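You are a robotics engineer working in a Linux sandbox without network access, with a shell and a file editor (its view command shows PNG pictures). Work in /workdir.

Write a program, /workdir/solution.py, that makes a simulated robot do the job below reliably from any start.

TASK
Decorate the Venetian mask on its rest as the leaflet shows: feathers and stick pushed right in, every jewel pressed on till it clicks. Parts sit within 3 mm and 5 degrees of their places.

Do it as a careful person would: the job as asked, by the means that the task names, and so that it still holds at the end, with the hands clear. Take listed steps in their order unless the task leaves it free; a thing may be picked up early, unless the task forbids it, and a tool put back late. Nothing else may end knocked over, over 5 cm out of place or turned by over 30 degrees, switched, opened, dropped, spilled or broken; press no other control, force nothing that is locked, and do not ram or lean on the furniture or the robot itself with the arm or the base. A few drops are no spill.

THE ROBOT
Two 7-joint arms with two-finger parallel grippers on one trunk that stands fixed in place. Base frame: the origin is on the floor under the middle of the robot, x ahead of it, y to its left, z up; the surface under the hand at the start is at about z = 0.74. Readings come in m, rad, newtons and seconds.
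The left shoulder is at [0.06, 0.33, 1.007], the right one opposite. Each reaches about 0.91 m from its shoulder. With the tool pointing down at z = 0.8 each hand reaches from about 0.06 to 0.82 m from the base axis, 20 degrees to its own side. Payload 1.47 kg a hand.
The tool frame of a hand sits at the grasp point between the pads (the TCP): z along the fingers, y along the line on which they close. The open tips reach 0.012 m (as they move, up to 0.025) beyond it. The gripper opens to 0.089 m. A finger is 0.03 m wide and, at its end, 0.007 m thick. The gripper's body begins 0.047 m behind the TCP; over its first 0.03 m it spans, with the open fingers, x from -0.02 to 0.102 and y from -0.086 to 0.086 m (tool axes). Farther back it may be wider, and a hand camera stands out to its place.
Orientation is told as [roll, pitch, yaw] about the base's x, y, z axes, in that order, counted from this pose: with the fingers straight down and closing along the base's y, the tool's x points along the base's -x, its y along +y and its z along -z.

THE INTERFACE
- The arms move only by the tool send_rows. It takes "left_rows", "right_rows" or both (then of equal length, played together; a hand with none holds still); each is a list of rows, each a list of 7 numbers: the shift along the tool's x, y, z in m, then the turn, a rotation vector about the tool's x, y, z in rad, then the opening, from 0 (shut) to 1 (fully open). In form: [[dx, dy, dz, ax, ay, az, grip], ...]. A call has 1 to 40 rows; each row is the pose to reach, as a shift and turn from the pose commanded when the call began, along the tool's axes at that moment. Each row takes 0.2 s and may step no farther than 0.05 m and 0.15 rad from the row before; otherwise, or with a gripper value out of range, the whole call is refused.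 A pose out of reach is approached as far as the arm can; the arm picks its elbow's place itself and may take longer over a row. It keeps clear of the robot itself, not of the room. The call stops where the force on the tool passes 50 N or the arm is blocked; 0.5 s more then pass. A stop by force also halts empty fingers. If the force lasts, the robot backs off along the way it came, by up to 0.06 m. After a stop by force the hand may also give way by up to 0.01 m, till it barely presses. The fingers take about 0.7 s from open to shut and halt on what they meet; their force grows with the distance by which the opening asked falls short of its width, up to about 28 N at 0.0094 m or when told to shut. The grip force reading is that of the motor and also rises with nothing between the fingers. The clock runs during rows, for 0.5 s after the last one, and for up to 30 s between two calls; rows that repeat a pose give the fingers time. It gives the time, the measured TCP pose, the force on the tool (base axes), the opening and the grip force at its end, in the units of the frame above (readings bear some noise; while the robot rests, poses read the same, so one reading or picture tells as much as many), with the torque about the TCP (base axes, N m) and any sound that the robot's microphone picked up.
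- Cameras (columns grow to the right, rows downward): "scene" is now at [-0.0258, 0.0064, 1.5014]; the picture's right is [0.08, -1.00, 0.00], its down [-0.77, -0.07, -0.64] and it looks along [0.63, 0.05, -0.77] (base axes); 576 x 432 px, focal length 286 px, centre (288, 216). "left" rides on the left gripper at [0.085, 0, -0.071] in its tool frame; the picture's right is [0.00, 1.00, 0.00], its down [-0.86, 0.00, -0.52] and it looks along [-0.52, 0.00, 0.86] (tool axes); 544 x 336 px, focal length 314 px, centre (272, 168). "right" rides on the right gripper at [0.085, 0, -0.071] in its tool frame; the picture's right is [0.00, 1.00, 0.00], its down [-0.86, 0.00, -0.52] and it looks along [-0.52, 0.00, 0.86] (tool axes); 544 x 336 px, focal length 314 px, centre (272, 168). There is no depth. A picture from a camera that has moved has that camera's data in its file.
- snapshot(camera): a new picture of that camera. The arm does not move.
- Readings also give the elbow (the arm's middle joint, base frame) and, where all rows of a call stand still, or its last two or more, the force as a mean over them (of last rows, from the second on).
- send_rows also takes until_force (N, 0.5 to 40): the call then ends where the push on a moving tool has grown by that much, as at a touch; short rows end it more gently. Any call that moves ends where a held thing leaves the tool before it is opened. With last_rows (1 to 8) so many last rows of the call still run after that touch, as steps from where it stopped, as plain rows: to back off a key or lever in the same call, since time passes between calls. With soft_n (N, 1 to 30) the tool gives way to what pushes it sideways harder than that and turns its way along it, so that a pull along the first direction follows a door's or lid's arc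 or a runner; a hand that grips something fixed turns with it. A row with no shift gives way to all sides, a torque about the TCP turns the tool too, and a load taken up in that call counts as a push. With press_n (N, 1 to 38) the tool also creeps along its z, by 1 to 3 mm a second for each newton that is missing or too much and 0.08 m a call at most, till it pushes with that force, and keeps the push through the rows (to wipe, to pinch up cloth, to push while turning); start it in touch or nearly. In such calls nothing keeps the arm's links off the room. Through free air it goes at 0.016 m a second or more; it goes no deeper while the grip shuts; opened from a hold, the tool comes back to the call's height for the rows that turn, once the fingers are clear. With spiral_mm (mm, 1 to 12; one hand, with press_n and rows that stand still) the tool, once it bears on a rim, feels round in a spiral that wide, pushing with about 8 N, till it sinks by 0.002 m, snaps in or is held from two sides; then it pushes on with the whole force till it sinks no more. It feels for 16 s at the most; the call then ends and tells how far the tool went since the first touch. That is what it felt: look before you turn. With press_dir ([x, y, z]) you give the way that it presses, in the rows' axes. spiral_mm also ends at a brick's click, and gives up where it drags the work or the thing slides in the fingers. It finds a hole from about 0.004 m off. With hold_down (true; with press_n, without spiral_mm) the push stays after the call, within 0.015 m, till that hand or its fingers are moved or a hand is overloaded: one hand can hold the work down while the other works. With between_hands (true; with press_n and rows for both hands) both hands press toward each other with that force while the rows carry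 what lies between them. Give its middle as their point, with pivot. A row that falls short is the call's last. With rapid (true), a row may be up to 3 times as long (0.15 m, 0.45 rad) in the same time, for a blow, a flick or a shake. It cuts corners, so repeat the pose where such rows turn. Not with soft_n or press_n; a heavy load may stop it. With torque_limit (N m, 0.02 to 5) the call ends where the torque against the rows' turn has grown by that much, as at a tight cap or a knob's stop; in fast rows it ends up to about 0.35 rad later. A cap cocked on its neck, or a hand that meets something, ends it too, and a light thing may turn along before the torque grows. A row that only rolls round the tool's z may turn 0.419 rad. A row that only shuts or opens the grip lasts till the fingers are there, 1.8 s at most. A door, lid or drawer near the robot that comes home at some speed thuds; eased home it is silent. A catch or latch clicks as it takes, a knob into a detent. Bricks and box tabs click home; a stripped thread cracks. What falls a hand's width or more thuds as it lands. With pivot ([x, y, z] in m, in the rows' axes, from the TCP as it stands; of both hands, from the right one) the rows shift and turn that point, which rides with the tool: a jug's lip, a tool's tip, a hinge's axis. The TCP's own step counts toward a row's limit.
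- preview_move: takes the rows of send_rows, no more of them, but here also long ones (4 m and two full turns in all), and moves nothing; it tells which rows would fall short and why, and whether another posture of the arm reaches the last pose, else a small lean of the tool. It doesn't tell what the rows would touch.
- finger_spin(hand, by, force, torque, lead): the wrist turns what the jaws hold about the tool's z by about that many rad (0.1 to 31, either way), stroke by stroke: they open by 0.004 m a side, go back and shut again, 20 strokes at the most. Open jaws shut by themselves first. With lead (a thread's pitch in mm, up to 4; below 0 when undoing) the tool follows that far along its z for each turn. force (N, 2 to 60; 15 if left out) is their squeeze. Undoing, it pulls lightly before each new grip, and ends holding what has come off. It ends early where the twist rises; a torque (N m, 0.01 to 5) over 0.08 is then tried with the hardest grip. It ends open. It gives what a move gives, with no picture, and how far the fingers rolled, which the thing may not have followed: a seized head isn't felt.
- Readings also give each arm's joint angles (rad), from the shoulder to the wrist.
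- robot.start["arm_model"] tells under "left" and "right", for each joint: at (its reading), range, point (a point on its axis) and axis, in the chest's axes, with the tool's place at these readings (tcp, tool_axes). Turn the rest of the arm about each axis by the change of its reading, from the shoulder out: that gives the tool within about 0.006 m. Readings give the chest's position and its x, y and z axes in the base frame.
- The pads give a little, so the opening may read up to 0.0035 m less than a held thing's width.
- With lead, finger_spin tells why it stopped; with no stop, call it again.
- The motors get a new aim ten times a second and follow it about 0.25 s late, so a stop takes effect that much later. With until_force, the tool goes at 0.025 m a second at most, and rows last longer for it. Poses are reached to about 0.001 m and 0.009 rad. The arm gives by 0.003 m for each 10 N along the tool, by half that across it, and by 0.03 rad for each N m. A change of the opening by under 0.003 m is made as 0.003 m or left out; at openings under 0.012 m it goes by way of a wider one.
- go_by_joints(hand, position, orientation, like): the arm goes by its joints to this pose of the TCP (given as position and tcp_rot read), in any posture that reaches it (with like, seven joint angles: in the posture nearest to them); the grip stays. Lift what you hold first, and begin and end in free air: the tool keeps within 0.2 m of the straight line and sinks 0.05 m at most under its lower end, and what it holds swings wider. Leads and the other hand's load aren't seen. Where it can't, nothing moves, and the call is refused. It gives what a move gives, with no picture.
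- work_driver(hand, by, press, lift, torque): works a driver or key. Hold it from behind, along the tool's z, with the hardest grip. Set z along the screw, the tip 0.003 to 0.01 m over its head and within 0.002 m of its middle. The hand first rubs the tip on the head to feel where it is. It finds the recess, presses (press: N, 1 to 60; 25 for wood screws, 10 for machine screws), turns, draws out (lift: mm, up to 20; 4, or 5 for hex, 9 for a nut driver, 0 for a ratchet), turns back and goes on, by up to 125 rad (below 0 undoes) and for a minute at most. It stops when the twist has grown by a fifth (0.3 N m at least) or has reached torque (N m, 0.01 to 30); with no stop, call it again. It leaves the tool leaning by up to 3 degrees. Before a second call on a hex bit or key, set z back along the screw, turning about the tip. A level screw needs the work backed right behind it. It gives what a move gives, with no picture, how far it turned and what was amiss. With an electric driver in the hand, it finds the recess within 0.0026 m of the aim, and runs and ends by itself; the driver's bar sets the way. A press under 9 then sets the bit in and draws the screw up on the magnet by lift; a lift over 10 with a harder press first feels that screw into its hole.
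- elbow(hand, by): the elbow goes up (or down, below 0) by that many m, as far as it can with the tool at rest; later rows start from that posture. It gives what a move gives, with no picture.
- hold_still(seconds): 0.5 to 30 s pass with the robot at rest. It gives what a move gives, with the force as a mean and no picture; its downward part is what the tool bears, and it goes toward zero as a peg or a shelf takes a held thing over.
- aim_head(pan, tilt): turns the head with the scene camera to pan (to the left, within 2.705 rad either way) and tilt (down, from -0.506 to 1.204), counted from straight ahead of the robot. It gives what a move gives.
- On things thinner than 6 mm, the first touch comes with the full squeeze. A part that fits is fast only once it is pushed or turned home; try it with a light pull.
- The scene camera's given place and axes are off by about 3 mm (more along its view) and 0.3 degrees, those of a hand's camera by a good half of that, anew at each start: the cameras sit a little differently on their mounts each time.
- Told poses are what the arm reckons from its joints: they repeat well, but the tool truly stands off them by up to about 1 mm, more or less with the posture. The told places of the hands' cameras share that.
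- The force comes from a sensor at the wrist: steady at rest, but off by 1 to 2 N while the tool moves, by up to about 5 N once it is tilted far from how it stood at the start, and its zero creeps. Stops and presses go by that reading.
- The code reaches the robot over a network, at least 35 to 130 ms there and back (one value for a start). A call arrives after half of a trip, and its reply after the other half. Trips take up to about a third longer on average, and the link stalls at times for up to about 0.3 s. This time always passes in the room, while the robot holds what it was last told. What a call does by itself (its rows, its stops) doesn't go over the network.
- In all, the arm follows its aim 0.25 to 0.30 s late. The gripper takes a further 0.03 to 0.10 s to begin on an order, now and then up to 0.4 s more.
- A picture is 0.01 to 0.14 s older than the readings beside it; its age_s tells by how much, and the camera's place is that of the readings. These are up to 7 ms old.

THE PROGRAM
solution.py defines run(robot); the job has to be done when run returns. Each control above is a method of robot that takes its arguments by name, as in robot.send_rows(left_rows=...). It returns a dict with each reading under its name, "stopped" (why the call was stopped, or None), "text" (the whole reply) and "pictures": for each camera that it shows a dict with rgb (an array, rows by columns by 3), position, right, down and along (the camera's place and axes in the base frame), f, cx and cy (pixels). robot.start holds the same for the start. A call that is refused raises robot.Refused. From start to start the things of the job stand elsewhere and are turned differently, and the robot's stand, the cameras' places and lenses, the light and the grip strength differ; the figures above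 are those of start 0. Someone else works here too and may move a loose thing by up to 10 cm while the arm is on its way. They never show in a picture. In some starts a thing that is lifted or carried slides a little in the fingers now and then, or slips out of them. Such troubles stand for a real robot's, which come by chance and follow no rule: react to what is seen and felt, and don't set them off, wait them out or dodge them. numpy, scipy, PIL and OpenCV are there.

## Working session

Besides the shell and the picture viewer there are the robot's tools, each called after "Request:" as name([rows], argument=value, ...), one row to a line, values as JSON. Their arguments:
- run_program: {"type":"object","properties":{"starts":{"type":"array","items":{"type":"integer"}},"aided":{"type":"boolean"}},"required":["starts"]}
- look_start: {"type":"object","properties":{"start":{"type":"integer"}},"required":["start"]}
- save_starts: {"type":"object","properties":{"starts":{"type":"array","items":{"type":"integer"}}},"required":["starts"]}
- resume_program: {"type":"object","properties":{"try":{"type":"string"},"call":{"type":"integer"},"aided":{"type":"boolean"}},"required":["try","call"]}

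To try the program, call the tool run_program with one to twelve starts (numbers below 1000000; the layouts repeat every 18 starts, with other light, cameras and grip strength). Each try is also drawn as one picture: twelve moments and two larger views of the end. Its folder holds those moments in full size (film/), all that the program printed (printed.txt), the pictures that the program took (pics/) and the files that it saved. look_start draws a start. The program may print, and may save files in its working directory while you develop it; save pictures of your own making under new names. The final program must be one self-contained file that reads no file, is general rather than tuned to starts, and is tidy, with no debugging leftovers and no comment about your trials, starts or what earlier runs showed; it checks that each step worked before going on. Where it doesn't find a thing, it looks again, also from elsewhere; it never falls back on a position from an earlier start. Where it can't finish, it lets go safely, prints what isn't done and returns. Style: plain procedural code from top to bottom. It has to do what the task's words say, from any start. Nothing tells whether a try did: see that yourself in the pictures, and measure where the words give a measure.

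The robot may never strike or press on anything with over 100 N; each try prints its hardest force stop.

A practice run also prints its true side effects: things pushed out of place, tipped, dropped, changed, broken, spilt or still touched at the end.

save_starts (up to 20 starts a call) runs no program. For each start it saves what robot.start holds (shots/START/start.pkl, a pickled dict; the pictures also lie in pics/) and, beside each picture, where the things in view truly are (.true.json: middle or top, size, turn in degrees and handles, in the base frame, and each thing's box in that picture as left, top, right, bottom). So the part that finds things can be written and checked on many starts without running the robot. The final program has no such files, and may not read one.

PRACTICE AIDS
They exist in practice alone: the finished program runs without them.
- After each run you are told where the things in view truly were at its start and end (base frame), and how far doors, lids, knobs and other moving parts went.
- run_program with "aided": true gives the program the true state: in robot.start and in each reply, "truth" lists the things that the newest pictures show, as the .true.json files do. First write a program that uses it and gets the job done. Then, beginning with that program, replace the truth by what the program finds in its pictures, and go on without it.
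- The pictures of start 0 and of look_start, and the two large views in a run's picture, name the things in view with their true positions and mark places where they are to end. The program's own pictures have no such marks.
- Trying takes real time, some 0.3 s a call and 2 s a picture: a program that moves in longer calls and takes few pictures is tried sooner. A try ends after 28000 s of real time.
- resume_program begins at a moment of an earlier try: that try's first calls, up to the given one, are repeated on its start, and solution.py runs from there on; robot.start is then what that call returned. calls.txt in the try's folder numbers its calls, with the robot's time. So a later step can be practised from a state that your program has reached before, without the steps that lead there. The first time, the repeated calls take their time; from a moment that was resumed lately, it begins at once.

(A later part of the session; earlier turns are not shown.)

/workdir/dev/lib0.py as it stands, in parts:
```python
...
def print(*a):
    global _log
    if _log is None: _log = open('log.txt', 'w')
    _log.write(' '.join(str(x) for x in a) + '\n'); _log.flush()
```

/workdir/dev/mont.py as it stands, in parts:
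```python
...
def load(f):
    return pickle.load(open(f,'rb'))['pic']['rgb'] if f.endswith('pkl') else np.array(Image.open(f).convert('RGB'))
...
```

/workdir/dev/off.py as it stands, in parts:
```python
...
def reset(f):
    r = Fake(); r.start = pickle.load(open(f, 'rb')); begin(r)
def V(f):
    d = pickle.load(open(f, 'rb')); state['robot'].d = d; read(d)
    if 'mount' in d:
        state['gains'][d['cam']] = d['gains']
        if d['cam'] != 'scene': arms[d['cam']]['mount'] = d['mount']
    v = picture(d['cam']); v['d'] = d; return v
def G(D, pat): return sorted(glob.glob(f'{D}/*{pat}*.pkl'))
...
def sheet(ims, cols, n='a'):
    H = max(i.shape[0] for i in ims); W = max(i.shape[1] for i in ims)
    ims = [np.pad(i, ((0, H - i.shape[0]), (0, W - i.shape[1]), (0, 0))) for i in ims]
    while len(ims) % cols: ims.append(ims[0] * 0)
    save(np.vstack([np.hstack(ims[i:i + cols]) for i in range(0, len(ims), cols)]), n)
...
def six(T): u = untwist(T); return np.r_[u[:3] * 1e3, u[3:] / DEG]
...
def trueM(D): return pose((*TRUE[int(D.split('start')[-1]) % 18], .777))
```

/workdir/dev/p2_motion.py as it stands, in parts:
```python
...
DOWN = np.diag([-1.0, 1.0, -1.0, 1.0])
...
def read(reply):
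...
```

```bash
cd /workdir/dev; cat p3_vision.py p4_jewelvision.py
```

```text
# ---------------------------------------------------------------- pictures

# Hue and its spread in degrees, and the saturation from which a colour counts.
COLOURS = {'red': (356, 9, 0.5), 'pink': (336, 11, 0.35), 'purple': (272, 22, 0.25),
           'blue': (227, 16, 0.4), 'teal': (183, 17, 0.35), 'green': (135, 22, 0.35),
           'yellow': (48, 9, 0.65), 'gold': (41, 12, 0.65), 'orange': (25, 9, 0.68)}


def picture(camera):
    shot = state['robot'].snapshot(camera=camera)['pictures'][camera]
    view = {'camera': camera, 'f': shot['f'], 'middle': np.array([shot['cx'], shot['cy']]) - 0.5,
            'rgb': np.float32(shot['rgb'] * state['gains'][camera]),
            'clear': np.ones(shot['rgb'].shape[:2], np.float32)}
    if camera == 'scene':
        view['at'] = pose(shot['position'])
        view['at'][:3, :3] = np.c_[shot['right'], shot['down'], shot['along']]
        return view
    arm = arms[camera]
    view['tool'] = arm['at']
    view['at'] = arm['at'] @ arm['mount']
    half, tip = arm['opening'] / 2, tip_length(arm['opening'])
    for side in (1, -1):
        for thick, low, high in ((7, 0, 11), (12, 10, 28), (22, 27, 50)):
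            cover(view, apply(arm['at'], [(x * MM, side * (half + y * MM), tip - z * MM)
                                          for x in (-16, 16) for y in (0, thick)
                                          for z in (low, high)]))
    return view


def project(view, points):
    seen = apply(inv(view['at']), points)
    return seen[..., :2] / np.maximum(seen[..., 2:], 0.01) * view['f'] + view['middle']


def onto(view, pixels, z):
    """Where the rays through pixels meet a level."""
    flat = (np.asarray(pixels) - view['middle']) / view['f']
    rays = np.insert(flat, 2, 1, axis=-1) @ view['at'][:3, :3].T
    return view['at'][:3, 3] + rays * (z - view['at'][2, 3]) / np.minimum(rays[..., 2:], -0.05)


def sample(image, pixels):
    pixels = np.float32(np.clip(pixels, -9, 999))
    return cv2.remap(image, pixels[..., 0], pixels[..., 1], cv2.INTER_LINEAR)


def cover(view, points, convex=True):
    """Marks what lies behind these points as hidden."""
    corners = np.int32(np.round(project(view, points)))
    corners = cv2.convexHull(corners) if convex else corners
    cv2.fillPoly(view['clear'], [corners], 0)
    cv2.polylines(view['clear'], [corners], True, 0, 5)


def cover_part(view, name, T):
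    for _, top, thickness, edge, _ in SHAPES[name]:
        for z in (top, top - thickness):
            cover(view, apply(T, np.insert(edge, 2, z, axis=1)), False)


def likeness(view, colour):
    """How well each pixel fits a colour, from 0 to 1."""
    if 'hsv' not in view:
        soft = cv2.GaussianBlur(view['rgb'], (0, 0), 0.7)
        view['hsv'] = cv2.split(cv2.cvtColor(soft, cv2.COLOR_RGB2HSV))
    hue, saturation, value = view['hsv']
    if colour == 'white' and colour not in view:
        bright = np.percentile(value, 80)
        view[colour] = ramp(saturation, 0.28, 0.14) * ramp(value, 0.35 * bright, 0.6 * bright)
    if colour not in view:
        middle, spread, least = COLOURS[colour]
        off = abs((hue - middle + 180) % 360 - 180)
        view[colour] = (ramp(off, 1.4 * spread, 0.8 * spread) * ramp(value, 8, 20)
                        * ramp(saturation, least - 0.09, least + 0.09))
    return view[colour]


def plan_view(view, frame, extent, cell):
    """The pixels at which a level grid round a frame is seen; rows run along y, columns along x."""
    x, y = (np.arange(-int(half / cell), int(half / cell) + 1) * cell for half in extent)
    grid = np.dstack([*np.meshgrid(x, y), np.zeros((len(y), len(x)))])
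    return apply(frame, grid), project(view, apply(frame, grid))


# ---------------------------------------------------------------- finding parts by their outlines

def middle_of(name):
    points = np.vstack([layer[3] for layer in SHAPES[name]])
    middle = (points.min(0) + points.max(0)) / 2
    return np.r_[middle, 0], norm(points - middle, axis=1).max()


def search(view, name, frame, extent, cell, yaws):
    """Slides and turns a part's outline over a level area; gives the best score and pose."""
    middle, radius = middle_of(name)
    half = int(radius / cell) + 5
    grid, pixels = plan_view(view, frame, np.add(extent, half * cell), cell)
    clear = sample(view['clear'], pixels)
    maps = [sample(likeness(view, layer[0]), pixels) * clear + 0.15 * (1 - clear)
            for layer in SHAPES[name]]
    best = -1, frame
    for yaw in yaws:
        place = pose(yaw=yaw) @ pose(-middle)
        stamps = np.zeros((len(maps), 2 * half + 1, 2 * half + 1), np.float32)
        for stamp, (_, _, _, edge, holes) in zip(stamps, SHAPES[name]):
            cv2.fillPoly(stamp, [np.int32(apply(place, np.insert(p, 2, 0, 1))[:, :2] / cell + half + 0.5)
                                 for p in [edge] + holes], 1)
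        whole = stamps.max(0)
        ring = cv2.dilate(whole, np.ones((9, 9))) - whole
        scores = sum(cv2.matchTemplate(seen, stamp - 0.7 * ring * stamp.sum() / ring.sum(), cv2.TM_CCORR)
                     for seen, stamp in zip(maps, stamps)) / whole.sum()
        _, score, _, (column, row) = cv2.minMaxLoc(scores)
        if score > best[0]:
            best = score, pose(grid[row + half, column + half], yaw_of(frame)) @ place
    return best


def edge_points(polygon, is_hole):
    """Points along a polygon, and normals that point away from the material."""
    ends = np.roll(polygon, -1, axis=0)
    lengths = np.r_[0, np.cumsum(norm(ends - polygon, axis=1))]
    steps = np.arange(0.6 * MM, lengths[-1], min(1.5 * MM, lengths[-1] / 24))
    side = np.searchsorted(lengths, steps) - 1
    along = unit(ends - polygon)[side]
    sign = np.sign(cv2.contourArea(np.float32(polygon), True)) * (-1 if is_hole else 1)
    return polygon[side] + along * (steps - lengths[side])[:, None], sign * along[:, ::-1] * [1, -1]


def match_edges(view, name, T, reach):
    """Looks across the outline of a part's top face for its edge. Gives a row for each point in
    sight: its place on the part, the pixel found, the direction across the edge and its strength."""
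    rows = []
    across = np.arange(-reach - 2.5, reach + 2.6, 0.5)
    soft = cv2.GaussianBlur(view['rgb'], (0, 0), 0.6)
    for colour, top, thickness, edge, holes in SHAPES[name]:
        for polygon in [edge] + holes:
            points, out = edge_points(polygon, polygon is not edge)
            points, out = np.insert(points, 2, top, axis=1), np.insert(out, 2, 0, axis=1)
            pixels, beside, foot = (project(view, apply(T, points + step))
                                    for step in (0, np.cross(UP, out) * 1e-4, -UP * thickness))
            normals = unit(beside - pixels)[:, ::-1] * [-1, 1]
            wall = np.sum((foot - pixels) * normals, axis=1, keepdims=True) > 1
            line = pixels[:, None] + normals[:, None] * across[:, None]
            like, rgb = sample(likeness(view, colour), line), sample(soft, line)
            step = rgb[:, :-2] - rgb[:, 2:]
            # Where the side wall shows, the face ends at a step to a darker shade of its colour.
            change = np.where(wall, np.sum(step * unit(rgb[:, :-2]), axis=2), norm(step, axis=2))
            before, here, after = change[:, 3:-5], change[:, 4:-4], change[:, 5:-3]
            strength = (ramp(like[:, :-10] - like[:, 10:] * ~wall, 0.1, 0.5) * ramp(here, 2, 6)
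                        * (here >= before) * (here >= after))
            rank = here * strength * np.where(wall, norm(rgb[:, :-10], axis=2), 1)
            best = np.arange(len(points)), np.argmax(rank, axis=1)
            bend = np.minimum(before[best] - 2 * here[best] + after[best], -1e-3)
            offset = across[5:-5][best[1]] + np.clip((before[best] - after[best]) / bend / 4, -0.5, 0.5)
            in_sight = sample(view['clear'], line[:, abs(across) <= 2]).min(1) > 0.99
            rows.append(np.c_[points, pixels + normals * offset[:, None], normals, strength[best]][in_sight])
    return np.vstack(rows)


def misfit(view, T, rows):
    return np.sum((project(view, apply(T, rows[:, :3])) - rows[:, 3:5]) * rows[:, 5:7], axis=1)


def fit_outline(views, name, T, spread, reaches=(8, 4, 2), mount_spread=None):
    """Refines a part's pose on its edges; spread tells how far off its x, y, z and turns may be.
    With mount_spread the camera's place on the hand is refined too. Gives the pose, the share of
    the outline in sight that fits, and the length that fits."""
    middle = pose(middle_of(name)[0])
    scale = np.r_[0.3, spread, [] if mount_spread is None else mount_spread]
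    cameras = [view['at'] for view in views]

    def place(x):
        if mount_spread is not None:
            for view, camera in zip(views, cameras):
                view['at'] = camera @ twist((x * scale)[7:])
        return T @ middle @ twist((x * scale)[1:7]) @ inv(middle)

    def errors(x):
        P = place(x)
        return np.concatenate([misfit(v, P, rows) for v, rows in zip(views, matches)]) + x[0] * scale[0]

    x = np.zeros(len(scale))
    for reach in reaches:
        P = place(x)
        matches = [match_edges(view, name, P, reach) for view in views]
        strength = np.concatenate([rows[:, 7] for rows in matches])
        for width in (reach / 1.5, reach / 3, reach / 4):
            error = errors(x)
            slopes = np.array([errors(x + d) - error for d in np.eye(len(x)) * 0.01]) / 0.01
            weighted = slopes * strength / (1 + (error / width) ** 2) ** 2
            x = x - np.linalg.solve(weighted @ slopes.T + np.eye(len(x)), weighted @ error + x)
    fits = np.sum((abs(errors(x)) < 1.2) * (strength > 0.3))
    return place(x), fits / max(len(strength), 1), fits * 1.5 * MM


def spread(level, height, tilt, turn):
    return np.array([level * MM, level * MM, height * MM, tilt * DEG, tilt * DEG, turn * DEG])


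def balance_white(view, T):
    """Sets a camera's colour gains by the mask's white card."""
    spots = np.array([(x, y, 0) for x in range(-8, 30, 4) for y in range(-60, 61, 4)]) * MM
    pixels = project(view, apply(T, spots))[None]
    white = np.median(sample(view['rgb'], pixels)[sample(view['clear'], pixels) > 0.99], axis=0)
    state['gains'][view['camera']] *= np.clip(white.mean() / white, 0.7, 1.4)


# ---------------------------------------------------------------- finding jewels
# A jewel's frame lies on its axis, JEWEL_MIDDLE over its base, with z toward the stone.

JEWEL_MIDDLE = 6 * MM
STONES = ('red', 'green', 'blue', 'teal')
CELL = 0.5 * MM
PATCH = np.float32(np.dstack(np.meshgrid(*[np.arange(-30, 31) * CELL] * 2)))
FAN = np.float32(circle((0, 0), 1, 32))
ALONG_FAN = np.moveaxis(PATCH @ FAN.T, 2, 0).copy()


def jewel_width(colour):
    return (19 if colour == 'red' else 14) * MM


def jewel_rings(colour):
    """The collar, the stone and the hole, each as rings of height and radius."""
    radius = jewel_width(colour) / 2 / MM
    stones = {'red': [(7, 8.5), (13.5, 4.3)],
              'pearl': [(7.8, 6.2), (9.7, 5.9), (11.5, 5), (13, 3.4), (13.9, 1)]}
    solids = [(0.2, radius), (6.8, radius)], stones.get(colour, [(7, 6.1), (12, 3.2)]), [(0.6, 2.1)]
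    return [np.array(rings) * MM - [JEWEL_MIDDLE, 0] for rings in solids]


def spot_jewels(view, frame, extent):
    """Small gold, pearly or stone-coloured spots on a level area: place and amount of each colour."""
    grid, pixels = plan_view(view, frame, np.add(extent, 20 * MM), MM)
    clear = sample(view['clear'], pixels)
    distance = norm(np.mgrid[-18:19, -18:19], axis=0)
    disc, ring = ramp(distance, 10, 5), (distance > 13) & (distance < 18)
    kernel = np.float32(disc / disc.sum() - 2.5 * ring / ring.sum())
    maps = {colour: sample(likeness(view, colour), pixels) for colour in STONES + ('gold',)}
    pale = sample(view['rgb'].min(2), pixels)
    bars = np.ones((1, 21), np.uint8), np.ones((21, 1), np.uint8)
    around = np.max([cv2.morphologyEx(pale, cv2.MORPH_OPEN, bar) for bar in bars], axis=0)
    by_gold = ramp(cv2.blur(maps['gold'], (21, 21)), 0, 0.02)
    maps['pearl'] = ramp(pale / (around + 8), 1.1, 1.4) * sample(likeness(view, 'white'), pixels) * by_gold
    amounts = {colour: cv2.filter2D(m * clear, -1, kernel) for colour, m in maps.items()}
    total = sum(np.maximum(amount, 0) for amount in amounts.values())
    peaks = (total == cv2.dilate(total, np.ones((21, 21)))) & (total > 0.1)
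    peaks &= cv2.erode(clear, np.ones((15, 15)), borderValue=0) > 0.99
    return [(grid[i, j], {colour: amount[i, j] for colour, amount in amounts.items()})
            for i, j in np.argwhere(peaks)]


def jewel_patch(view, point):
    """A small square of the picture round a point, seen straight on."""
    ray = point - view['at'][:3, 3]
    right = unit(np.cross(view['at'][:3, 1], ray))
    axes = np.array([right, np.cross(unit(ray), right), unit(ray)])
    pixels = project(view, point + PATCH @ axes[:2])
    rgb = sample(cv2.GaussianBlur(view['rgb'], (0, 0), 0.6), pixels) + 3
    tone = np.dstack([rgb / rgb.sum(2, keepdims=True) / 0.025, np.log(rgb.sum(2)) / 0.2])
    return {'view': view, 'axes': axes, 'range': norm(ray), 'pixels': pixels, 'tone': tone,
            'clear': sample(view['clear'], pixels) > 0.99}


def draw_jewel(patch, colour, T):
    """Where the collar and the stone would show in a patch."""
    middle, axis = patch['axes'] @ (T[:3, 3] - patch['view']['at'][:3, 3]), patch['axes'] @ T[:3, 2]
    shapes = []
    for rings in jewel_rings(colour):
        centres = middle + rings[:, :1] * axis
        reach = centres[:, :2] @ FAN.T + rings[:, 1:] * np.sqrt(1.001 - (FAN @ axis[:2]) ** 2)
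        reach = np.float32(reach * patch['range'] / centres[:, 2:]).max(0)
        shapes.append(0.5 - 0.5 * np.tanh((ALONG_FAN - reach[:, None, None]).max(0) / CELL))
    collar, stone, hole = shapes
    if axis[2] < 0:
        return np.array([collar * (1 - stone), stone, 0 * hole])
    return np.array([collar, stone * (1 - collar), hole * ramp(axis[2], 0, 0.5)])


def label_by_colour(patch, colour):
    gold, stone = (sample(likeness(patch['view'], c), patch['pixels'])
                   for c in ('gold', 'white' if colour == 'pearl' else colour))
    light, outside = patch['tone'][..., 3], norm(PATCH, axis=2) > 11 * MM
    if colour == 'pearl' and stone[outside].mean() > 0.1:
        stone = stone * ramp(light - np.percentile(light[outside & (stone > 0.1)], 80), 0.2, 1)
    hole = ramp(light - np.sum(light * gold) / (gold.sum() + 1), -2.5, -4.5) * ramp(cv2.blur(gold, (13, 13)), 0.4, 0.6)
    patch['labels'] = np.array([np.maximum(gold, hole), stone, hole])


def label_by_example(patch, colour, T):
    """Sorts a patch's pixels by the tones that collar, stone and background have at this pose."""
    shapes = draw_jewel(patch, colour, T)[:2]
    tone = patch['tone'].reshape(-1, 4)
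    odds = []
    for shape in (*shapes, 1 - shapes.sum(0)):
        examples = patch['tone'][(shape > 0.7) & patch['clear']]
        examples = examples[::len(examples) // 150 + 1]
        gaps = np.sum(tone ** 2, 1)[:, None] + np.sum(examples ** 2, 1) - 2 * tone @ examples.T
        odds.append(np.sum((1 + abs(gaps) / 4) ** -4, axis=1) / (len(examples) + 10))
    patch['labels'][:2] = (odds / (np.sum(odds, axis=0) + 1e-12))[:2].reshape(shapes.shape)


def adjust_jewel(patches, colour, T, play, rounds):
    """Moves a jewel's model till it fits the patches' labels; play tells by how much it may move
    level, move in height, tip and turn. Gives the misfit and the pose."""
    def place(x):
        x = x * np.delete(spread(*play), 3)
        return pose(T[:3, 3] + x[:3], x[4]) @ shifted(T, -T[:3, 3]) @ pose(pitch=x[3])

    def errors(x):
        return np.concatenate([(draw_jewel(p, colour, place(x)) - p['labels'])[:, p['clear']].ravel()
                               for p in patches]) / 3

    x = np.zeros(5)
    for _ in range(rounds):
        error = errors(x)
        slopes = np.array([errors(x + d) - error for d in np.eye(5) * 0.02]) / 0.02
        x -= np.linalg.solve(slopes @ slopes.T * 0.7 + np.eye(5), slopes @ error + x)
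    return np.sum(errors(x) ** 2) + x @ x, place(x)


def labelled_patches(views, colour, point):
    patches = [jewel_patch(view, point) for view in views]
    for patch in patches:
        label_by_colour(patch, colour)
    return patches


def refine_jewel(views, colour, T, play):
    """Gives a jewel's pose, and the share of it that has its colours in the poorest view."""
    patches = labelled_patches(views, colour, T[:3, 3])
    colours = [patch['labels'][:2].copy() for patch in patches]
    P = adjust_jewel(patches, colour, T, play, 5)[1]
    for _ in range(2):
        for patch in patches:
            label_by_example(patch, colour, P)
        P = adjust_jewel(patches, colour, T, play, 6)[1]
    shapes = [draw_jewel(patch, colour, P)[:2] * patch['clear'] for patch in patches]
    return P, min(np.sum(shape * seen) / (shape.sum() + 1) for shape, seen in zip(shapes, colours))


def stone_colour(views, point):
    """The stone's colour; a pearl has none, and neither has a stone that is hidden."""
    patches = [jewel_patch(view, point) for view in views]
    near, far = norm(PATCH, axis=2) < 8.5 * MM, norm(PATCH, axis=2) > 12 * MM
    areas = {'pearl': 12}
    for colour in STONES:
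        maps = [sample(likeness(p['view'], colour), p['pixels']) for p in patches]
        areas[colour] = sum(m[near].sum() - m[far].sum() / 2 for m in maps)
    return max(areas, key=areas.get)


def fit_jewel(views, point):
    """Tries the ways in which a jewel can lie; gives its colour, pose and misfit."""
    colour = stone_colour(views, point)
    patches = labelled_patches(views, colour, point)
    ways = [(0, 0, 0), (0, 180, 0)] + [(yaw, 115, 15) for yaw in range(0, 360, 45)]
    fits = [(*adjust_jewel(patches, colour, pose(point, yaw * DEG, tilt * DEG), (5, 5, play, 2 * play), 9), play)
            for yaw, tilt, play in ways]
    _, T, play = min(fits, key=lambda fit: fit[0] * (1.25 if fit[2] else 1))
    return (colour, *refine_jewel(views, colour, T, (3, 3, play, 2 * play)))
```

```bash
cd /workdir/dev; cat off.py dbg.py t6.py
```

```text
# offline harness: loads the solution's parts and replays pickled snapshots
import glob, pickle, time, os
from PIL import Image
for _f in sorted(glob.glob('/workdir/dev/p[0-9]_*.py')): exec(compile(open(_f).read(), _f, 'exec'))
np.set_printoptions(precision=2, suppress=True, linewidth=170)
class Fake:
    def snapshot(s, camera): return {'pictures': {camera: s.d['pic']}}
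def reset(f):
    r = Fake(); r.start = pickle.load(open(f, 'rb')); begin(r)
def V(f):
    d = pickle.load(open(f, 'rb')); state['robot'].d = d; read(d)
    if 'mount' in d:
        state['gains'][d['cam']] = d['gains']
        if d['cam'] != 'scene': arms[d['cam']]['mount'] = d['mount']
    v = picture(d['cam']); v['d'] = d; return v
def G(D, pat): return sorted(glob.glob(f'{D}/*{pat}*.pkl'))
def save(a, n='a'):
    if os.path.exists(f'/workdir/pics/{n}.png'): os.remove(f'/workdir/pics/{n}.png')
    Image.fromarray(np.clip(a, 0, 255).astype(np.uint8)).save(f'/workdir/pics/{n}.png')
def sheet(ims, cols, n='a'):
    H = max(i.shape[0] for i in ims); W = max(i.shape[1] for i in ims)
    ims = [np.pad(i, ((0, H - i.shape[0]), (0, W - i.shape[1]), (0, 0))) for i in ims]
    while len(ims) % cols: ims.append(ims[0] * 0)
    save(np.vstack([np.hstack(ims[i:i + cols]) for i in range(0, len(ims), cols)]), n)
def draw(v, name, T, sc=1, im=None):
    if im is None: im = cv2.resize(np.clip(v['rgb'] * (.6 + .4 * v['clear'][..., None]) + 40 * (1 - v['clear'][..., None]), 0, 255).astype(np.uint8), None, fx=sc, fy=sc, interpolation=cv2.INTER_CUBIC)
    r = match_edges(v, name, T, 2); e = misfit(v, T, r)
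    for p, ee, s in zip(project(v, apply(T, r[:, :3])), e, r[:, 7]):
        cv2.circle(im, tuple(np.int32(np.round((p + .5) * sc - .5))), 1 if sc > 1 else 0, (0, 255, 0) if abs(ee) < 1.2 and s > .3 else (255, 0, 0), -1)
    return im
def six(T): u = untwist(T); return np.r_[u[:3] * 1e3, u[3:] / DEG]
TRUE = {0:(.477,.13),1:(.427,-.07),2:(.527,-.02),3:(.527,-.07),4:(.477,.08),5:(.577,.03),6:(.527,.03),7:(.577,.03),8:(.527,.03),9:(.477,.08),10:(.577,-.07),11:(.527,-.07),12:(.527,-.02),13:(.477,.08),14:(.477,.08),15:(.477,-.02),16:(.427,-.07),17:(.527,.03)}
def trueM(D): return pose((*TRUE[int(D.split('start')[-1]) % 18], .777))

import pickle as _pk, time as _time
np.set_printoptions(precision=2, suppress=True, linewidth=170)
_log = {'f': None, 'n': 0, 'calls': 0}
def log(*a):
    if _log['f'] is None: _log['f'] = open('log.txt', 'w')
    _log['f'].write(f"[{_log['calls']}] " + ' '.join(str(x) for x in a) + '\n'); _log['f'].flush()
class Spy:
    def __init__(s, r): s._r = r; s.start = r.start; s.Refused = r.Refused
    def __getattr__(s, n):
        f = getattr(s._r, n)
        def g(**k):
            _log['calls'] += 1
            r = f(**k)
            o = {a: b for a, b in k.items() if not a.endswith('rows')}
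            if n == 'send_rows':
                h = 'left' if 'left_rows' in k else 'right'
                extra = [l[:110] for l in r['text'].split('\n') if not l.startswith(('left', 'right', 'chest', 'head', 't:', 'stopped in row'))]
                if o or extra or r['stopped']: log('   ', h, o, r[h + '_position'], r[h + '_contact_force'], r[h + '_opening'], (r['stopped'] or '')[:17], extra)
            return r
        return g
def snap(cam, tag):
    r = state['robot'].snapshot(camera=cam)
    d = {k: v for k, v in {**state['reply'], **r}.items() if k != 'pictures'}
    d['pic'] = r['pictures'][cam]; d['cam'] = cam
    _pk.dump(d, open(f"s{_log['n']:03d}_{cam}_{tag.replace(' ','-')}.pkl", 'wb')); _log['n'] += 1
    return r.get('truth', [])
def tell(tr, *names):
    for t in tr:
        if 'yaw' in t and any(n in t['name'] for n in names): log('      truth', t['name'], t['centre'], t['yaw'], t['tilt'], t['foot_top_z'])
def run(robot):
    robot = Spy(robot)
    begin(robot); state['safe z'] = .845
    fr = [t for t in robot.start['truth'] if t['name'] == 'left pink frill'][0]['centre']
    M = pose([fr[0] + 0.011, fr[1] - 0.205, 0.777]); log(M[:3,3]*1e3)
    park('left')
    h = 'right'
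    rs = np.random.RandomState(0); acc = np.zeros(3); p0 = np.array(state['reply']['right_position'])
    for n, size in ((1, 2.2), (1, 4), (1, 10), (3, 3), (1, 1.1)):
        out = []
        for i in range(6):
            d = size * (1 + .3 * rs.rand(3)) * (-1) ** i * MM; acc += d * n
            r = robot.send_rows(right_rows=[list(d * k * [-1, 1, -1]) + [0, 0, 0, 1] for k in range(1, n + 1)])
            out.append((np.array(r['right_position']) - p0 - acc) * 1e3)
        log(n, size, *np.round(out, 1))
    read(r); arms[h]['aim'] = arms[h]['at']
    for name, c, L, at, flip in (('stick', (-144, -311), 152, 50, 0), ('teal feather', (21, -278), 146, 42, 0), ('orange feather', (75, -335), 146, 42, 0), ('purple feather', (129, -278), 146, 42, 1)):
        P = M @ pose(np.array([c[0], c[1] + L / 2, -12]) * MM, -90 * DEG)
        lean = {'orange feather': -15, 'teal feather': -15, 'purple feather': 15}.get(name, 0) * DEG
        G = tool((at * MM, 0, (-6.5 if name == 'stick' else -3.2 + 15 * abs(np.sin(lean))) * MM), np.pi * flip, lean, 8 * MM)
        travel(h, raised(P @ G, .03), 26 * MM); tell(snap(h, name + ' pre'), name)
        move(h, P @ G, step=8 * MM, rest=1)
        set_grip(h, 0); log(name, 'grip', arms[h]['opening'], arms[h]['force'], state['reply'][h + '_grasp_force'])
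        move(h, raised(P @ G, .05), step=10 * MM, rest=1); tell(snap(h, name + ' held'), name)
        S = M @ SOCKETS[name]
        if name == 'stick': M = shifted(M, (0, .0005, 0))
        via = [shifted(P @ G, (-c[0] * MM - .02, 0, 0)), shifted(S @ G, (-.08, -.05, 0))] if name != 'stick' else []
        travel(h, S @ pose((4 * MM, 0, 0)) @ G, via=via); tell(snap(h, name + ' hover'), name)
        for F in (5, 9):
            move(h, S @ pose((-36 * MM, 0, 0)) @ G, step=1.5 * MM, until_force=F)
            log(name, F, 'depth', (inv(S) @ arms[h]['at'] @ inv(G))[:3, 3] * 1e3)
        tell(snap(h, name + f' in{F}'), name, 'card mask')
        set_grip(h, 26 * MM)
        move(h, raised(arms[h]['aim'], .05), step=10 * MM, rest=1); tell(snap(h, name + ' after'), name, 'card mask')
    for name, h, c, b in (('crown', 'left', (86, 330), (43, 0)), ('left brow', 'left', (-33, 335), (3.85, 67.45)), ('right brow', 'right', (-49, -335), (3.85, -67.45)),
                          ('right frill', 'right', (-51, -205), (-41.1, -99.6)), ('left frill', 'left', (-11, 205), (-41.1, 99.6)), ('petal', 'left', (89, 198), (27.7, 0))):
        park(OTHER[h])
        _, _, pegs, layer, (gx, gy, hd, w) = FLATS[name]; key = name.split()[-1]
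        if name == 'petal': hd = 180
        P = M @ pose(np.array([c[0] - b[0], c[1] - b[1], -14]) * MM)
        G = tool((gx * MM, gy * MM, -4.5 * MM), hd * DEG, 0, w * MM)
        travel(h, raised(P @ G, .04), (w + 10) * MM); snap(h, name + ' pre')
        move(h, P @ G, step=8 * MM, rest=1)
        set_grip(h, (w - 5) * MM); log(name, 'grip', w, arms[h]['opening'], arms[h]['force'], state['reply'][h + '_grasp_force'])
        move(h, raised(P @ G, .05), step=10 * MM, rest=1); tell(snap(h, name + ' held'), key)
        travel(h, raised(M, 22 * MM) @ G); tell(snap(h, name + ' hover'), key, 'card mask')
        move(h, raised(M, (4 * layer - 4) * MM) @ G, step=1.5 * MM, until_force=4)
        d = (inv(M) @ arms[h]['at'] @ inv(G))[:3, 3] * 1e3; log(name, 'at', d)
        if d[2] > 4 * layer + 2:
            move(h, rest=1, press_n=8, spiral_mm=3); log(name, 'at', (inv(M) @ arms[h]['at'] @ inv(G))[:3, 3] * 1e3)
        snap(h, name + ' down')
        set_grip(h, (w + 6) * MM)
        move(h, raised(arms[h]['aim'], .05), step=10 * MM, rest=1); tell(snap(h, name + ' after'), key, 'card mask')
    J = {}
    for y in (0.30, 0.15, 0.0):
        travel(h, tool(apply(M, [-.16, y, .08]), 180 * DEG), WIDE)
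        for t in snap(h, 'survey'):
            if 'jewel' in t['name'] or 'stud' in t['name']: J[tuple(t['centre'])] = t
    for i, (peg, col) in enumerate(JEWELS.items()):
        k = [k for k, t in J.items() if col in t['name']][0]; t = J.pop(k); w = t['size'][0]; log(peg, t['name'], k, t['tilt'])
        P = pose([*k[:2], t['foot_top_z'][0]])
        G = tool((0, 0, 1.2 * MM), np.pi, 0, w)
        if k[2] < .752: G = tool((0, 0, 1.2 * MM), np.pi, 0, w) @ pose((-8 * MM, 0, 0))
        travel(h, raised(P @ G, .03), w + 12 * MM); snap(h, col + ' pre')
        move(h, P @ G, step=8 * MM, rest=1)
        set_grip(h, 0); log(col, 'grip', w, arms[h]['opening'], arms[h]['force'], state['reply'][h + '_grasp_force'])
        S = M @ pose(PEGS[peg])
        travel(h, raised(S, 12 * MM) @ G); tell(snap(h, col + ' hover'), col)
        move(h, raised(S, 2 * MM) @ G, step=5 * MM)
        move(h, raised(S, -12 * MM) @ G, step=1 * MM, until_force=3); log(col, 'at', (inv(S) @ arms[h]['at'] @ inv(G))[:3, 3] * 1e3)
        if i % 2: move(h, rest=1, press_n=30, spiral_mm=3); log(col, 'at', (inv(S) @ arms[h]['at'] @ inv(G))[:3, 3] * 1e3)
        else:
            for F in (8, 16, 35):
                move(h, raised(S, -25 * MM) @ G, step=1 * MM, until_force=F); log(col, 'at', (inv(S) @ arms[h]['at'] @ inv(G))[:3, 3] * 1e3)
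                if 'click' in state['reply']['text']: break
        snap(h, col + ' down')
        set_grip(h, w + 8 * MM)
        move(h, raised(arms[h]['aim'], .04), step=10 * MM, rest=1); tell(snap(h, col + ' after'), col, 'card mask')
    travel(h, tool(apply(M, [-.02, 0, .12]), 180 * DEG), WIDE); tell(snap(h, 'end'), '')
    park(h); tell(snap('scene', 'end'), 'feather', 'stick')
```

```bash
cd /workdir/dev; cat b1.py b2.py b3.py b4.py; ls ../runs/007_start4 ../runs/007_start4/pics | head -80
```

```text
exec(open('/workdir/dev/off.py').read())
CAL={}
for D in sorted(glob.glob('/workdir/runs/007_*')):
    reset(G(D,'scene')[0]); M0=trueM(D); v=V(G(D,'scene')[0]); t=time.time()
    s,M=search(v,'mask',pose((.5,0,.777)),(.25,.35),4*MM,np.arange(-90,91,6)*DEG)
    M,q,n=fit_outline([v],'mask',M,spread(10,2,.3,5),(3,2)); balance_white(v,M)
    print(D[-7:],round(s,2),six(inv(M0)@M),round(q,2),state['gains']['scene'],round(time.time()-t,1))
    for h in ('right','left'):
        v=V(G(D,h+'_cal')[0]); s,M1=search(v,'mask',M,(.02,.02),2*MM,np.arange(-6,7,2)*DEG); balance_white(v,M1)
        vs=[V(f) for f in G(D,h+'_cal')]; tv=V(G(D,h+'_touch')[0])
        M1[2,3]=arms[h]['at'][2,3]-tip_length(0); t=time.time()
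        M2,q,n=fit_outline(vs,'mask',M1,spread(5,.1,.15,2),(12,8,4,2,2),spread(3,3,.4,.4))
        mt=inv(vs[0]['tool'])@vs[0]['at']
        print('  ',h,round(s,2),six(inv(M0)@M2),round(q,2),six(inv(MOUNT)@mt),state['gains'][h],round(time.time()-t,1))
        arms[h]['mount']=mt; CAL[D,h]=(mt,state['gains'][h].copy(),M2)
        print('      single',*[np.round(six(inv(M2)@fit_outline([v],'mask',M2,spread(2,2,.1,1),(4,2))[0])[[0,1,2,5]],1) for v in vs+[V(G(D,h+'_touch')[0])]])
        b=np.array([V(f)['at'][:3,3]-state['robot'].d['pic']['position'] for f in G(D,'_'+h+'_')]); arms[h]['mount']=MOUNT
        b=np.array([V(f)['at'][:3,3]-state['robot'].d['pic']['position'] for f in G(D,'_'+h+'_')])*1e3; print('      settle',b.std(0),abs(b-np.median(b,0)).max(0))
pickle.dump(CAL,open('/workdir/dev/cal7.pkl','wb'))
exec(open('/workdir/dev/off.py').read())
CAL=pickle.load(open('/workdir/dev/cal7.pkl','rb')); ims=[]; acc={}
HOME={'crown':(43,330,-14,0),'petal':(61.3,198,-14,0),'left brow':(-36.85,267.55,-14,0),'left frill':(30.1,105.4,-14,0),'right brow':(-52.85,-267.55,-14,0),'right frill':(-9.9,-105.4,-14,0),
 'purple feather':(129,-205,-12,-90),'orange feather':(75,-262,-12,-90),'teal feather':(21,-205,-12,-90),'stick':(-144,-235,-12,-90)}
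for name,(x,y,z,yw) in HOME.items():
  R=[]
  for D in sorted(glob.glob('/workdir/runs/007_*')):
    reset(G(D,'scene')[0]); f=G(D,'_'+name.replace(' ','-'))[0]; h=f.split('_')[-2]
    arms[h]['mount'],state['gains'][h],M=CAL[D,h]; v=V(f)
    P0=trueM(D)@pose(np.array([x,y,z])*MM,yw*DEG); t=time.time()
    s,P=search(v,name,P0@pose(middle_of(name)[0]),(.02,.02),1.5*MM,np.arange(-180,180,4)*DEG+.02)
    P,q,n=fit_outline([v],name,P,spread(3,3,1,3),(8,4,2,2))
    mm=pose(middle_of(name)[0]); R.append(np.r_[six(inv(P0@mm)@P@mm),q])
    if len(R)==6: print(name,np.mean(R,0),np.std(R,0))
    if D.endswith('31'): ims.append(draw(v,name,P))
    if 'feather' in name or 'stick' in name:
        Q=P.copy(); Q[:3,:3]=pose(yaw=yaw_of(P))[:3,:3]
        Q=fit_outline([v],name,P0,spread(3,.05,.01,3),(8,4,2,2))[0]
        acc.setdefault(name,[]).append(sample(v['rgb'],plan_view(v,Q@pose((.075,0,0)),(.085,.018),.15*MM)[1]))
sheet(ims[:9],3)
o=[]
for n,a in acc.items():
    im=np.ascontiguousarray(np.mean(a,0)*1.3)
    for L in SHAPES[n]: cv2.polylines(im,[np.int32(np.round((L[3]+[.01,.018])/.15e-3))],True,(255,255,255),1)
    o.append(im)
sheet(o,1,'b')
exec(open('/workdir/dev/b2.py').read().split('for name,')[0])
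for name,D,pat in (('left frill','007_start4','left-frill'),('left brow','007_start4','left-brow'),('petal','007_start4','petal'),('right frill','007_start31','right-frill'),('right frill','007_start4','teal-f'),('left frill','007_start4','petal')):
    D='/workdir/runs/'+D; x,y,z,yw=HOME[name]
    reset(G(D,'scene')[0]); f=G(D,'_'+pat)[0]; h=f.split('_')[-2]
    arms[h]['mount'],state['gains'][h],M=CAL[D,h]; v=V(f)
    P=fit_outline([v],name,trueM(D)@pose(np.array([x,y,z])*MM),spread(3,.1,.05,3),(8,4,2,2))[0]
    sc=4; im=cv2.resize(np.clip(v['rgb']*1.4,0,255).astype(np.uint8),None,fx=sc,fy=sc,interpolation=cv2.INTER_CUBIC)
    for zz,c in ((0,(0,255,0)),(-.004,(0,255,255))):
        for p in project(v,apply(P,np.insert(edge_points(FLATS[name][1],False)[0],2,zz,1))): cv2.circle(im,tuple(np.int32(np.round((p+.5)*sc-.5))),1,c,-1)
    for pg in FLATS[name][2]:
        for p in project(v,apply(P,np.insert(circle(PEGS[pg][:2],.00235),2,0,1))): cv2.circle(im,tuple(np.int32(np.round((p+.5)*sc-.5))),1,(0,255,0),-1)
    u=project(v,apply(P,middle_of(name)[0]+([.015,.03,0] if 'brow' in name else 0)))*sc
    ims.append(cv2.getRectSubPix(im,(520,600),tuple(map(float,u))))
sheet(ims,3)
exec(open('/workdir/dev/off.py').read())
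CAL=pickle.load(open('/workdir/dev/cal7.pkl','rb')); ims=[]
def jdraw(vs,c,T):
    o=[]
    for v in vs:
        p=jewel_patch(v,T[:3,3]); im=cv2.resize(np.clip(sample(v['rgb'],p['pixels'])*1.3,0,255).astype(np.uint8),None,fx=3,fy=3,interpolation=cv2.INTER_CUBIC)
        for sh in draw_jewel(p,c,T):
            cv2.drawContours(im,cv2.findContours(np.uint8(cv2.resize(np.float32(sh),None,fx=3,fy=3)>.5),cv2.RETR_LIST,1)[0],-1,(255,0,255),1)
        o.append(im)
    return np.hstack(o)
if __name__=='__main__':
  E=[]
  for fa,fb,t in pickle.load(open('/workdir/dev/jlist.pkl','rb')):
    D=os.path.dirname(fa); reset(fa); h='left'
    arms[h]['mount'],state['gains'][h],M=CAL[D,h]; vs=[V(fa),V(fb)]; t0=time.time()
    S=spot_jewels(vs[0],pose(t['centre']),(.01,.01)); S.sort(key=lambda s:norm(s[0]-t['centre']))
    if not S: print(D[-7:],t['name'],'NO SPOT'); continue
    c,T,q=fit_jewel(vs,S[0][0]); e=(T[:3,3]-t['centre'])*1e3
    if t['tilt'] or 'pearl' in t['name'] or c not in t['name'] or abs(e).max()>2.2:
        print(D[-7:],t['name'],t['tilt'],(S[0][0]-t['centre'])[:2]*1e3,'|',c,e,round(tilt_of(T)/DEG),round(q,2),round(time.time()-t0,1)); ims.append(jdraw(vs,c,T))
    else: E.append(np.r_[e[:2],(T[2,3]-.006-t['foot_top_z'][0])*1e3,tilt_of(T)/DEG,q])
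  print(len(E),np.mean(E,0),np.std(E,0)); sheet(ims,4)
  for D in sorted(glob.glob('/workdir/runs/007_*')):
    arms[h]['mount'],state['gains'][h],M=CAL[D,h]; J=pickle.load(open(D+'/jewels.pk','rb')); out=[]
    for f in G(D,'survey'):
        for p,a in spot_jewels(V(f),M@pose((-.1,.1,-.022)),(.2,.45)):
            t=min(J,key=lambda t:norm(p-t['centre'])); c=max(STONES+('pearl',),key=a.get)
            if norm(p-t['centre'])>.03: out.append(('?',np.round((p-M[:3,3])[:2]*1e3),c,round(float(a[c]),2),round(float(a['gold']),2)))
            elif c not in t['name'] or a[c]<.15: out.append((t['name'],t['tilt'],c,round(float(a[c]),2),round(float(a['gold']),2)))
            t['seen']=t.get('seen',0)+(norm(p-t['centre'])<.03)
    print(D[-7:],len(J),out,'missed',[t['name'] for t in J if not t.get('seen')])
../runs/007_start4:
calls.txt
film
film.png
jewels.pk
log.txt
pics
printed.txt
s000_scene_all.pkl
s001_right_cal.pkl
s002_right_cal.pkl
s003_right_cal.pkl
s004_right_cal.pkl
s005_right_touch.pkl
s006_right_purple-feather.pkl
s007_right_orange-feather.pkl
s008_right_teal-feather.pkl
s009_right_stick.pkl
s010_right_right-brow.pkl
s011_right_right-frill.pkl
s012_left_cal.pkl
s013_left_cal.pkl
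s014_left_cal.pkl
s015_left_cal.pkl
s016_left_touch.pkl
s017_left_crown.pkl
s018_left_petal.pkl
s019_left_left-brow.pkl
s020_left_left-frill.pkl
s021_left_survey.pkl
s022_left_survey.pkl
s023_left_survey.pkl
s024_left_ja.pkl
s025_left_jb.pkl
s026_left_ja.pkl
s027_left_jb.pkl
s028_left_ja.pkl
s029_left_jb.pkl
s030_left_ja.pkl
s031_left_jb.pkl
s032_left_ja.pkl
s033_left_jb.pkl
s034_left_ja.pkl
s035_left_jb.pkl
solution.py

../runs/007_start4/pics:
000_left.json
000_left.png
000_right.json
000_right.png
000_scene.json
000_scene.png
005_scene.json
005_scene.png
008_right.json
008_right.png
010_right.json
010_right.png
013_right.json
013_right.png
015_right.json
015_right.png
020_right.json
020_right.png
024_right.json
024_right.png
027_right.json
027_right.png
029_right.json
029_right.png
032_right.json
032_right.png
034_right.json
034_right.png
036_right.json
036_right.png
041_left.json
041_left.png
043_left.json
```

View /workdir/start0/pics/000_scene.png

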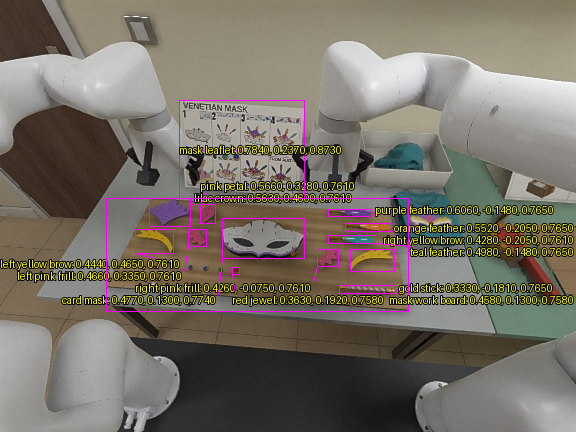

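```bash
cd /workdir/dev; cat > c1.py <<'E'
exec(open('/workdir/dev/off.py').read())
ims=[]
for D in ('007_start4','007_start5','007_start32'):
    D='/workdir/runs/'+D
    reset(G(D,'scene')[0])
    for f in G(D,'survey'):
        v=V(f); ims.append(v['rgb']); print(f[-30:], six(inv(trueM(D))@v['tool']@DOWN))
sheet(ims,3)
E
python3 c1.py; cat mont.py; python3 - <<'E'
import json,glob,numpy as np
TRUE = {0:(.477,.13),1:(.427,-.07),2:(.527,-.02),3:(.527,-.07),4:(.477,.08),5:(.577,.03),6:(.527,.03),7:(.577,.03),8:(.527,.03),9:(.477,.08),10:(.577,-.07),11:(.527,-.07),12:(.527,-.02),13:(.477,.08),14:(.477,.08),15:(.477,-.02),16:(.427,-.07),17:(.527,.03)}
for s in range(18):
    J={}
    for f in glob.glob(f'/workdir/shots/{s}/**/*.true.json',recursive=True):
        d=json.load(open(f))
        if isinstance(d,dict): d=d.get('things',d)
        for t in d:
            if 'jewel' in t['name'] or 'stud' in t['name']:
                c=t['centre']; J[tuple(c)]=(t['name'].replace(' jewel','')[:9],round((c[0]-TRUE[s][0])*1e3),round((c[1]-TRUE[s][1])*1e3),round((c[2]-.777)*1e3),t['tilt'])
    print(s,len(J),' '.join(f"{a}({b},{c},{d}{',T%d'%e if e else ''})" for a,b,c,d,e in J.values()))
E
```

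```text
07_start4/s021_left_survey.pkl [-160.4   260.2   104.     -0.36    0.27 -179.98]
07_start4/s022_left_survey.pkl [-160.4    99.9   104.7    -0.     -0.   -179.98]
07_start4/s023_left_survey.pkl [-160.5   -80.4   104.1     0.     -0.18 -179.98]
07_start5/s021_left_survey.pkl [-159.7   260.3   104.4     0.18    0.18  179.79]
07_start5/s022_left_survey.pkl [-159.7    99.9   104.2     0.18    0.18  179.68]
07_start5/s023_left_survey.pkl [-159.8   -79.2   103.4     0.18   -0.    179.79]
7_start32/s021_left_survey.pkl [-160.1   260.2   103.2    -0.     -0.18  179.98]
7_start32/s022_left_survey.pkl [-160.    100.2   104.      0.18    0.   -179.91]
7_start32/s023_left_survey.pkl [-159.7   -79.9   103.8     0.27    0.   -179.91]
import sys,glob,pickle,numpy as np,cv2
from PIL import Image
def load(f):
    return pickle.load(open(f,'rb'))['pic']['rgb'] if f.endswith('pkl') else np.array(Image.open(f).convert('RGB'))
out,cols,sc=sys.argv[1],int(sys.argv[2]),float(sys.argv[3])
ims=[]
for f in sys.argv[4:]:
    im=cv2.resize(load(f),None,fx=sc,fy=sc,interpolation=cv2.INTER_CUBIC if sc>=1 else cv2.INTER_AREA)
    cv2.putText(im,f.split('/')[-1][:-4],(3,12),0,0.4,(255,255,0),1); ims.append(im)
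H=max(i.shape[0] for i in ims);W=max(i.shape[1] for i in ims)
ims=[np.pad(i,((0,H-i.shape[0]),(0,W-i.shape[1]),(0,0))) for i in ims]
while len(ims)%cols: ims.append(ims[0]*0)
Image.fromarray(np.vstack([np.hstack(ims[i:i+cols]) for i in range(0,len(ims),cols)])).save(out)
0 1 red(-114,62,-19)
1 4 red(-114,62,-19) green(-114,107,-20) blue(-114,152,-20) blue(-114,197,-20)
2 5 red(-114,62,-19) green(-137,111,-20) blue(-114,152,-20) blue(-135,210,-20) teal(-101,354,-20)
3 6 red(-114,62,-19) green(-114,107,-20) blue(-114,152,-20) blue(-114,197,-20) teal(-90,233,-20) teal(-146,324,-20)
4 5 red(-114,62,-19) green(-114,107,-20) blue(-124,139,-20) blue(-124,206,-20) teal(-122,316,-20)
5 6 red(-114,62,-19) white pea(-125,285,-19) green(-114,107,-20) green(-159,107,-20) blue(-114,152,-20) blue(-208,147,-31)
6 6 red(-114,62,-19) white pea(-220,-69,-30) green(-114,107,-20) green(-220,74,-31) blue(-114,152,-20) blue(-149,144,-20)
7 6 red(-131,24,-19) white pea(-202,-47,-30) green(-114,107,-20) green(-187,119,-20) blue(-114,152,-20) blue(-202,156,-31,T128)
8 6 red(-114,62,-19) white pea(-145,8,-19) green(-114,107,-20) green(-155,84,-20) blue(-114,152,-20) blue(-159,152,-20)
9 6 red(-141,61,-19) white pea(-161,-134,-19) green(-112,125,-20) blue(-144,166,-20) blue(-102,217,-20) teal(-101,294,-20)
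10 6 red(-114,62,-19) white pea(-209,281,-30) green(-114,107,-20) green(-159,107,-20) blue(-114,152,-20) blue(-175,179,-20)
11 6 red(-109,28,-19) white pea(-144,1,-19) green(-114,107,-20) green(-202,131,-31) blue(-114,152,-20) blue(-159,152,-20)
12 6 red(-136,23,-19) white pea(-177,-171,-19) green(-136,110,-20) green(-217,91,-31) blue(-114,152,-20) blue(-204,136,-31)
13 6 red(-114,62,-19) green(-114,107,-20) blue(-114,152,-20) blue(-78,215,-20) blue(-159,197,-20) teal(-102,261,-20)
14 6 red(-134,50,-19) green(-114,107,-20) green(-159,107,-20) blue(-114,152,-20) blue(-100,231,-20) teal(-110,304,-20)
15 5 red(-123,38,-19) green(-114,107,-20) blue(-114,152,-20) blue(-114,197,-20) teal(-76,214,-20)
16 0 
17 6 red(-114,62,-19) white pea(-213,-165,-30) green(-127,113,-20) green(-219,96,-31) blue(-114,152,-20) blue(-148,145,-20)
```

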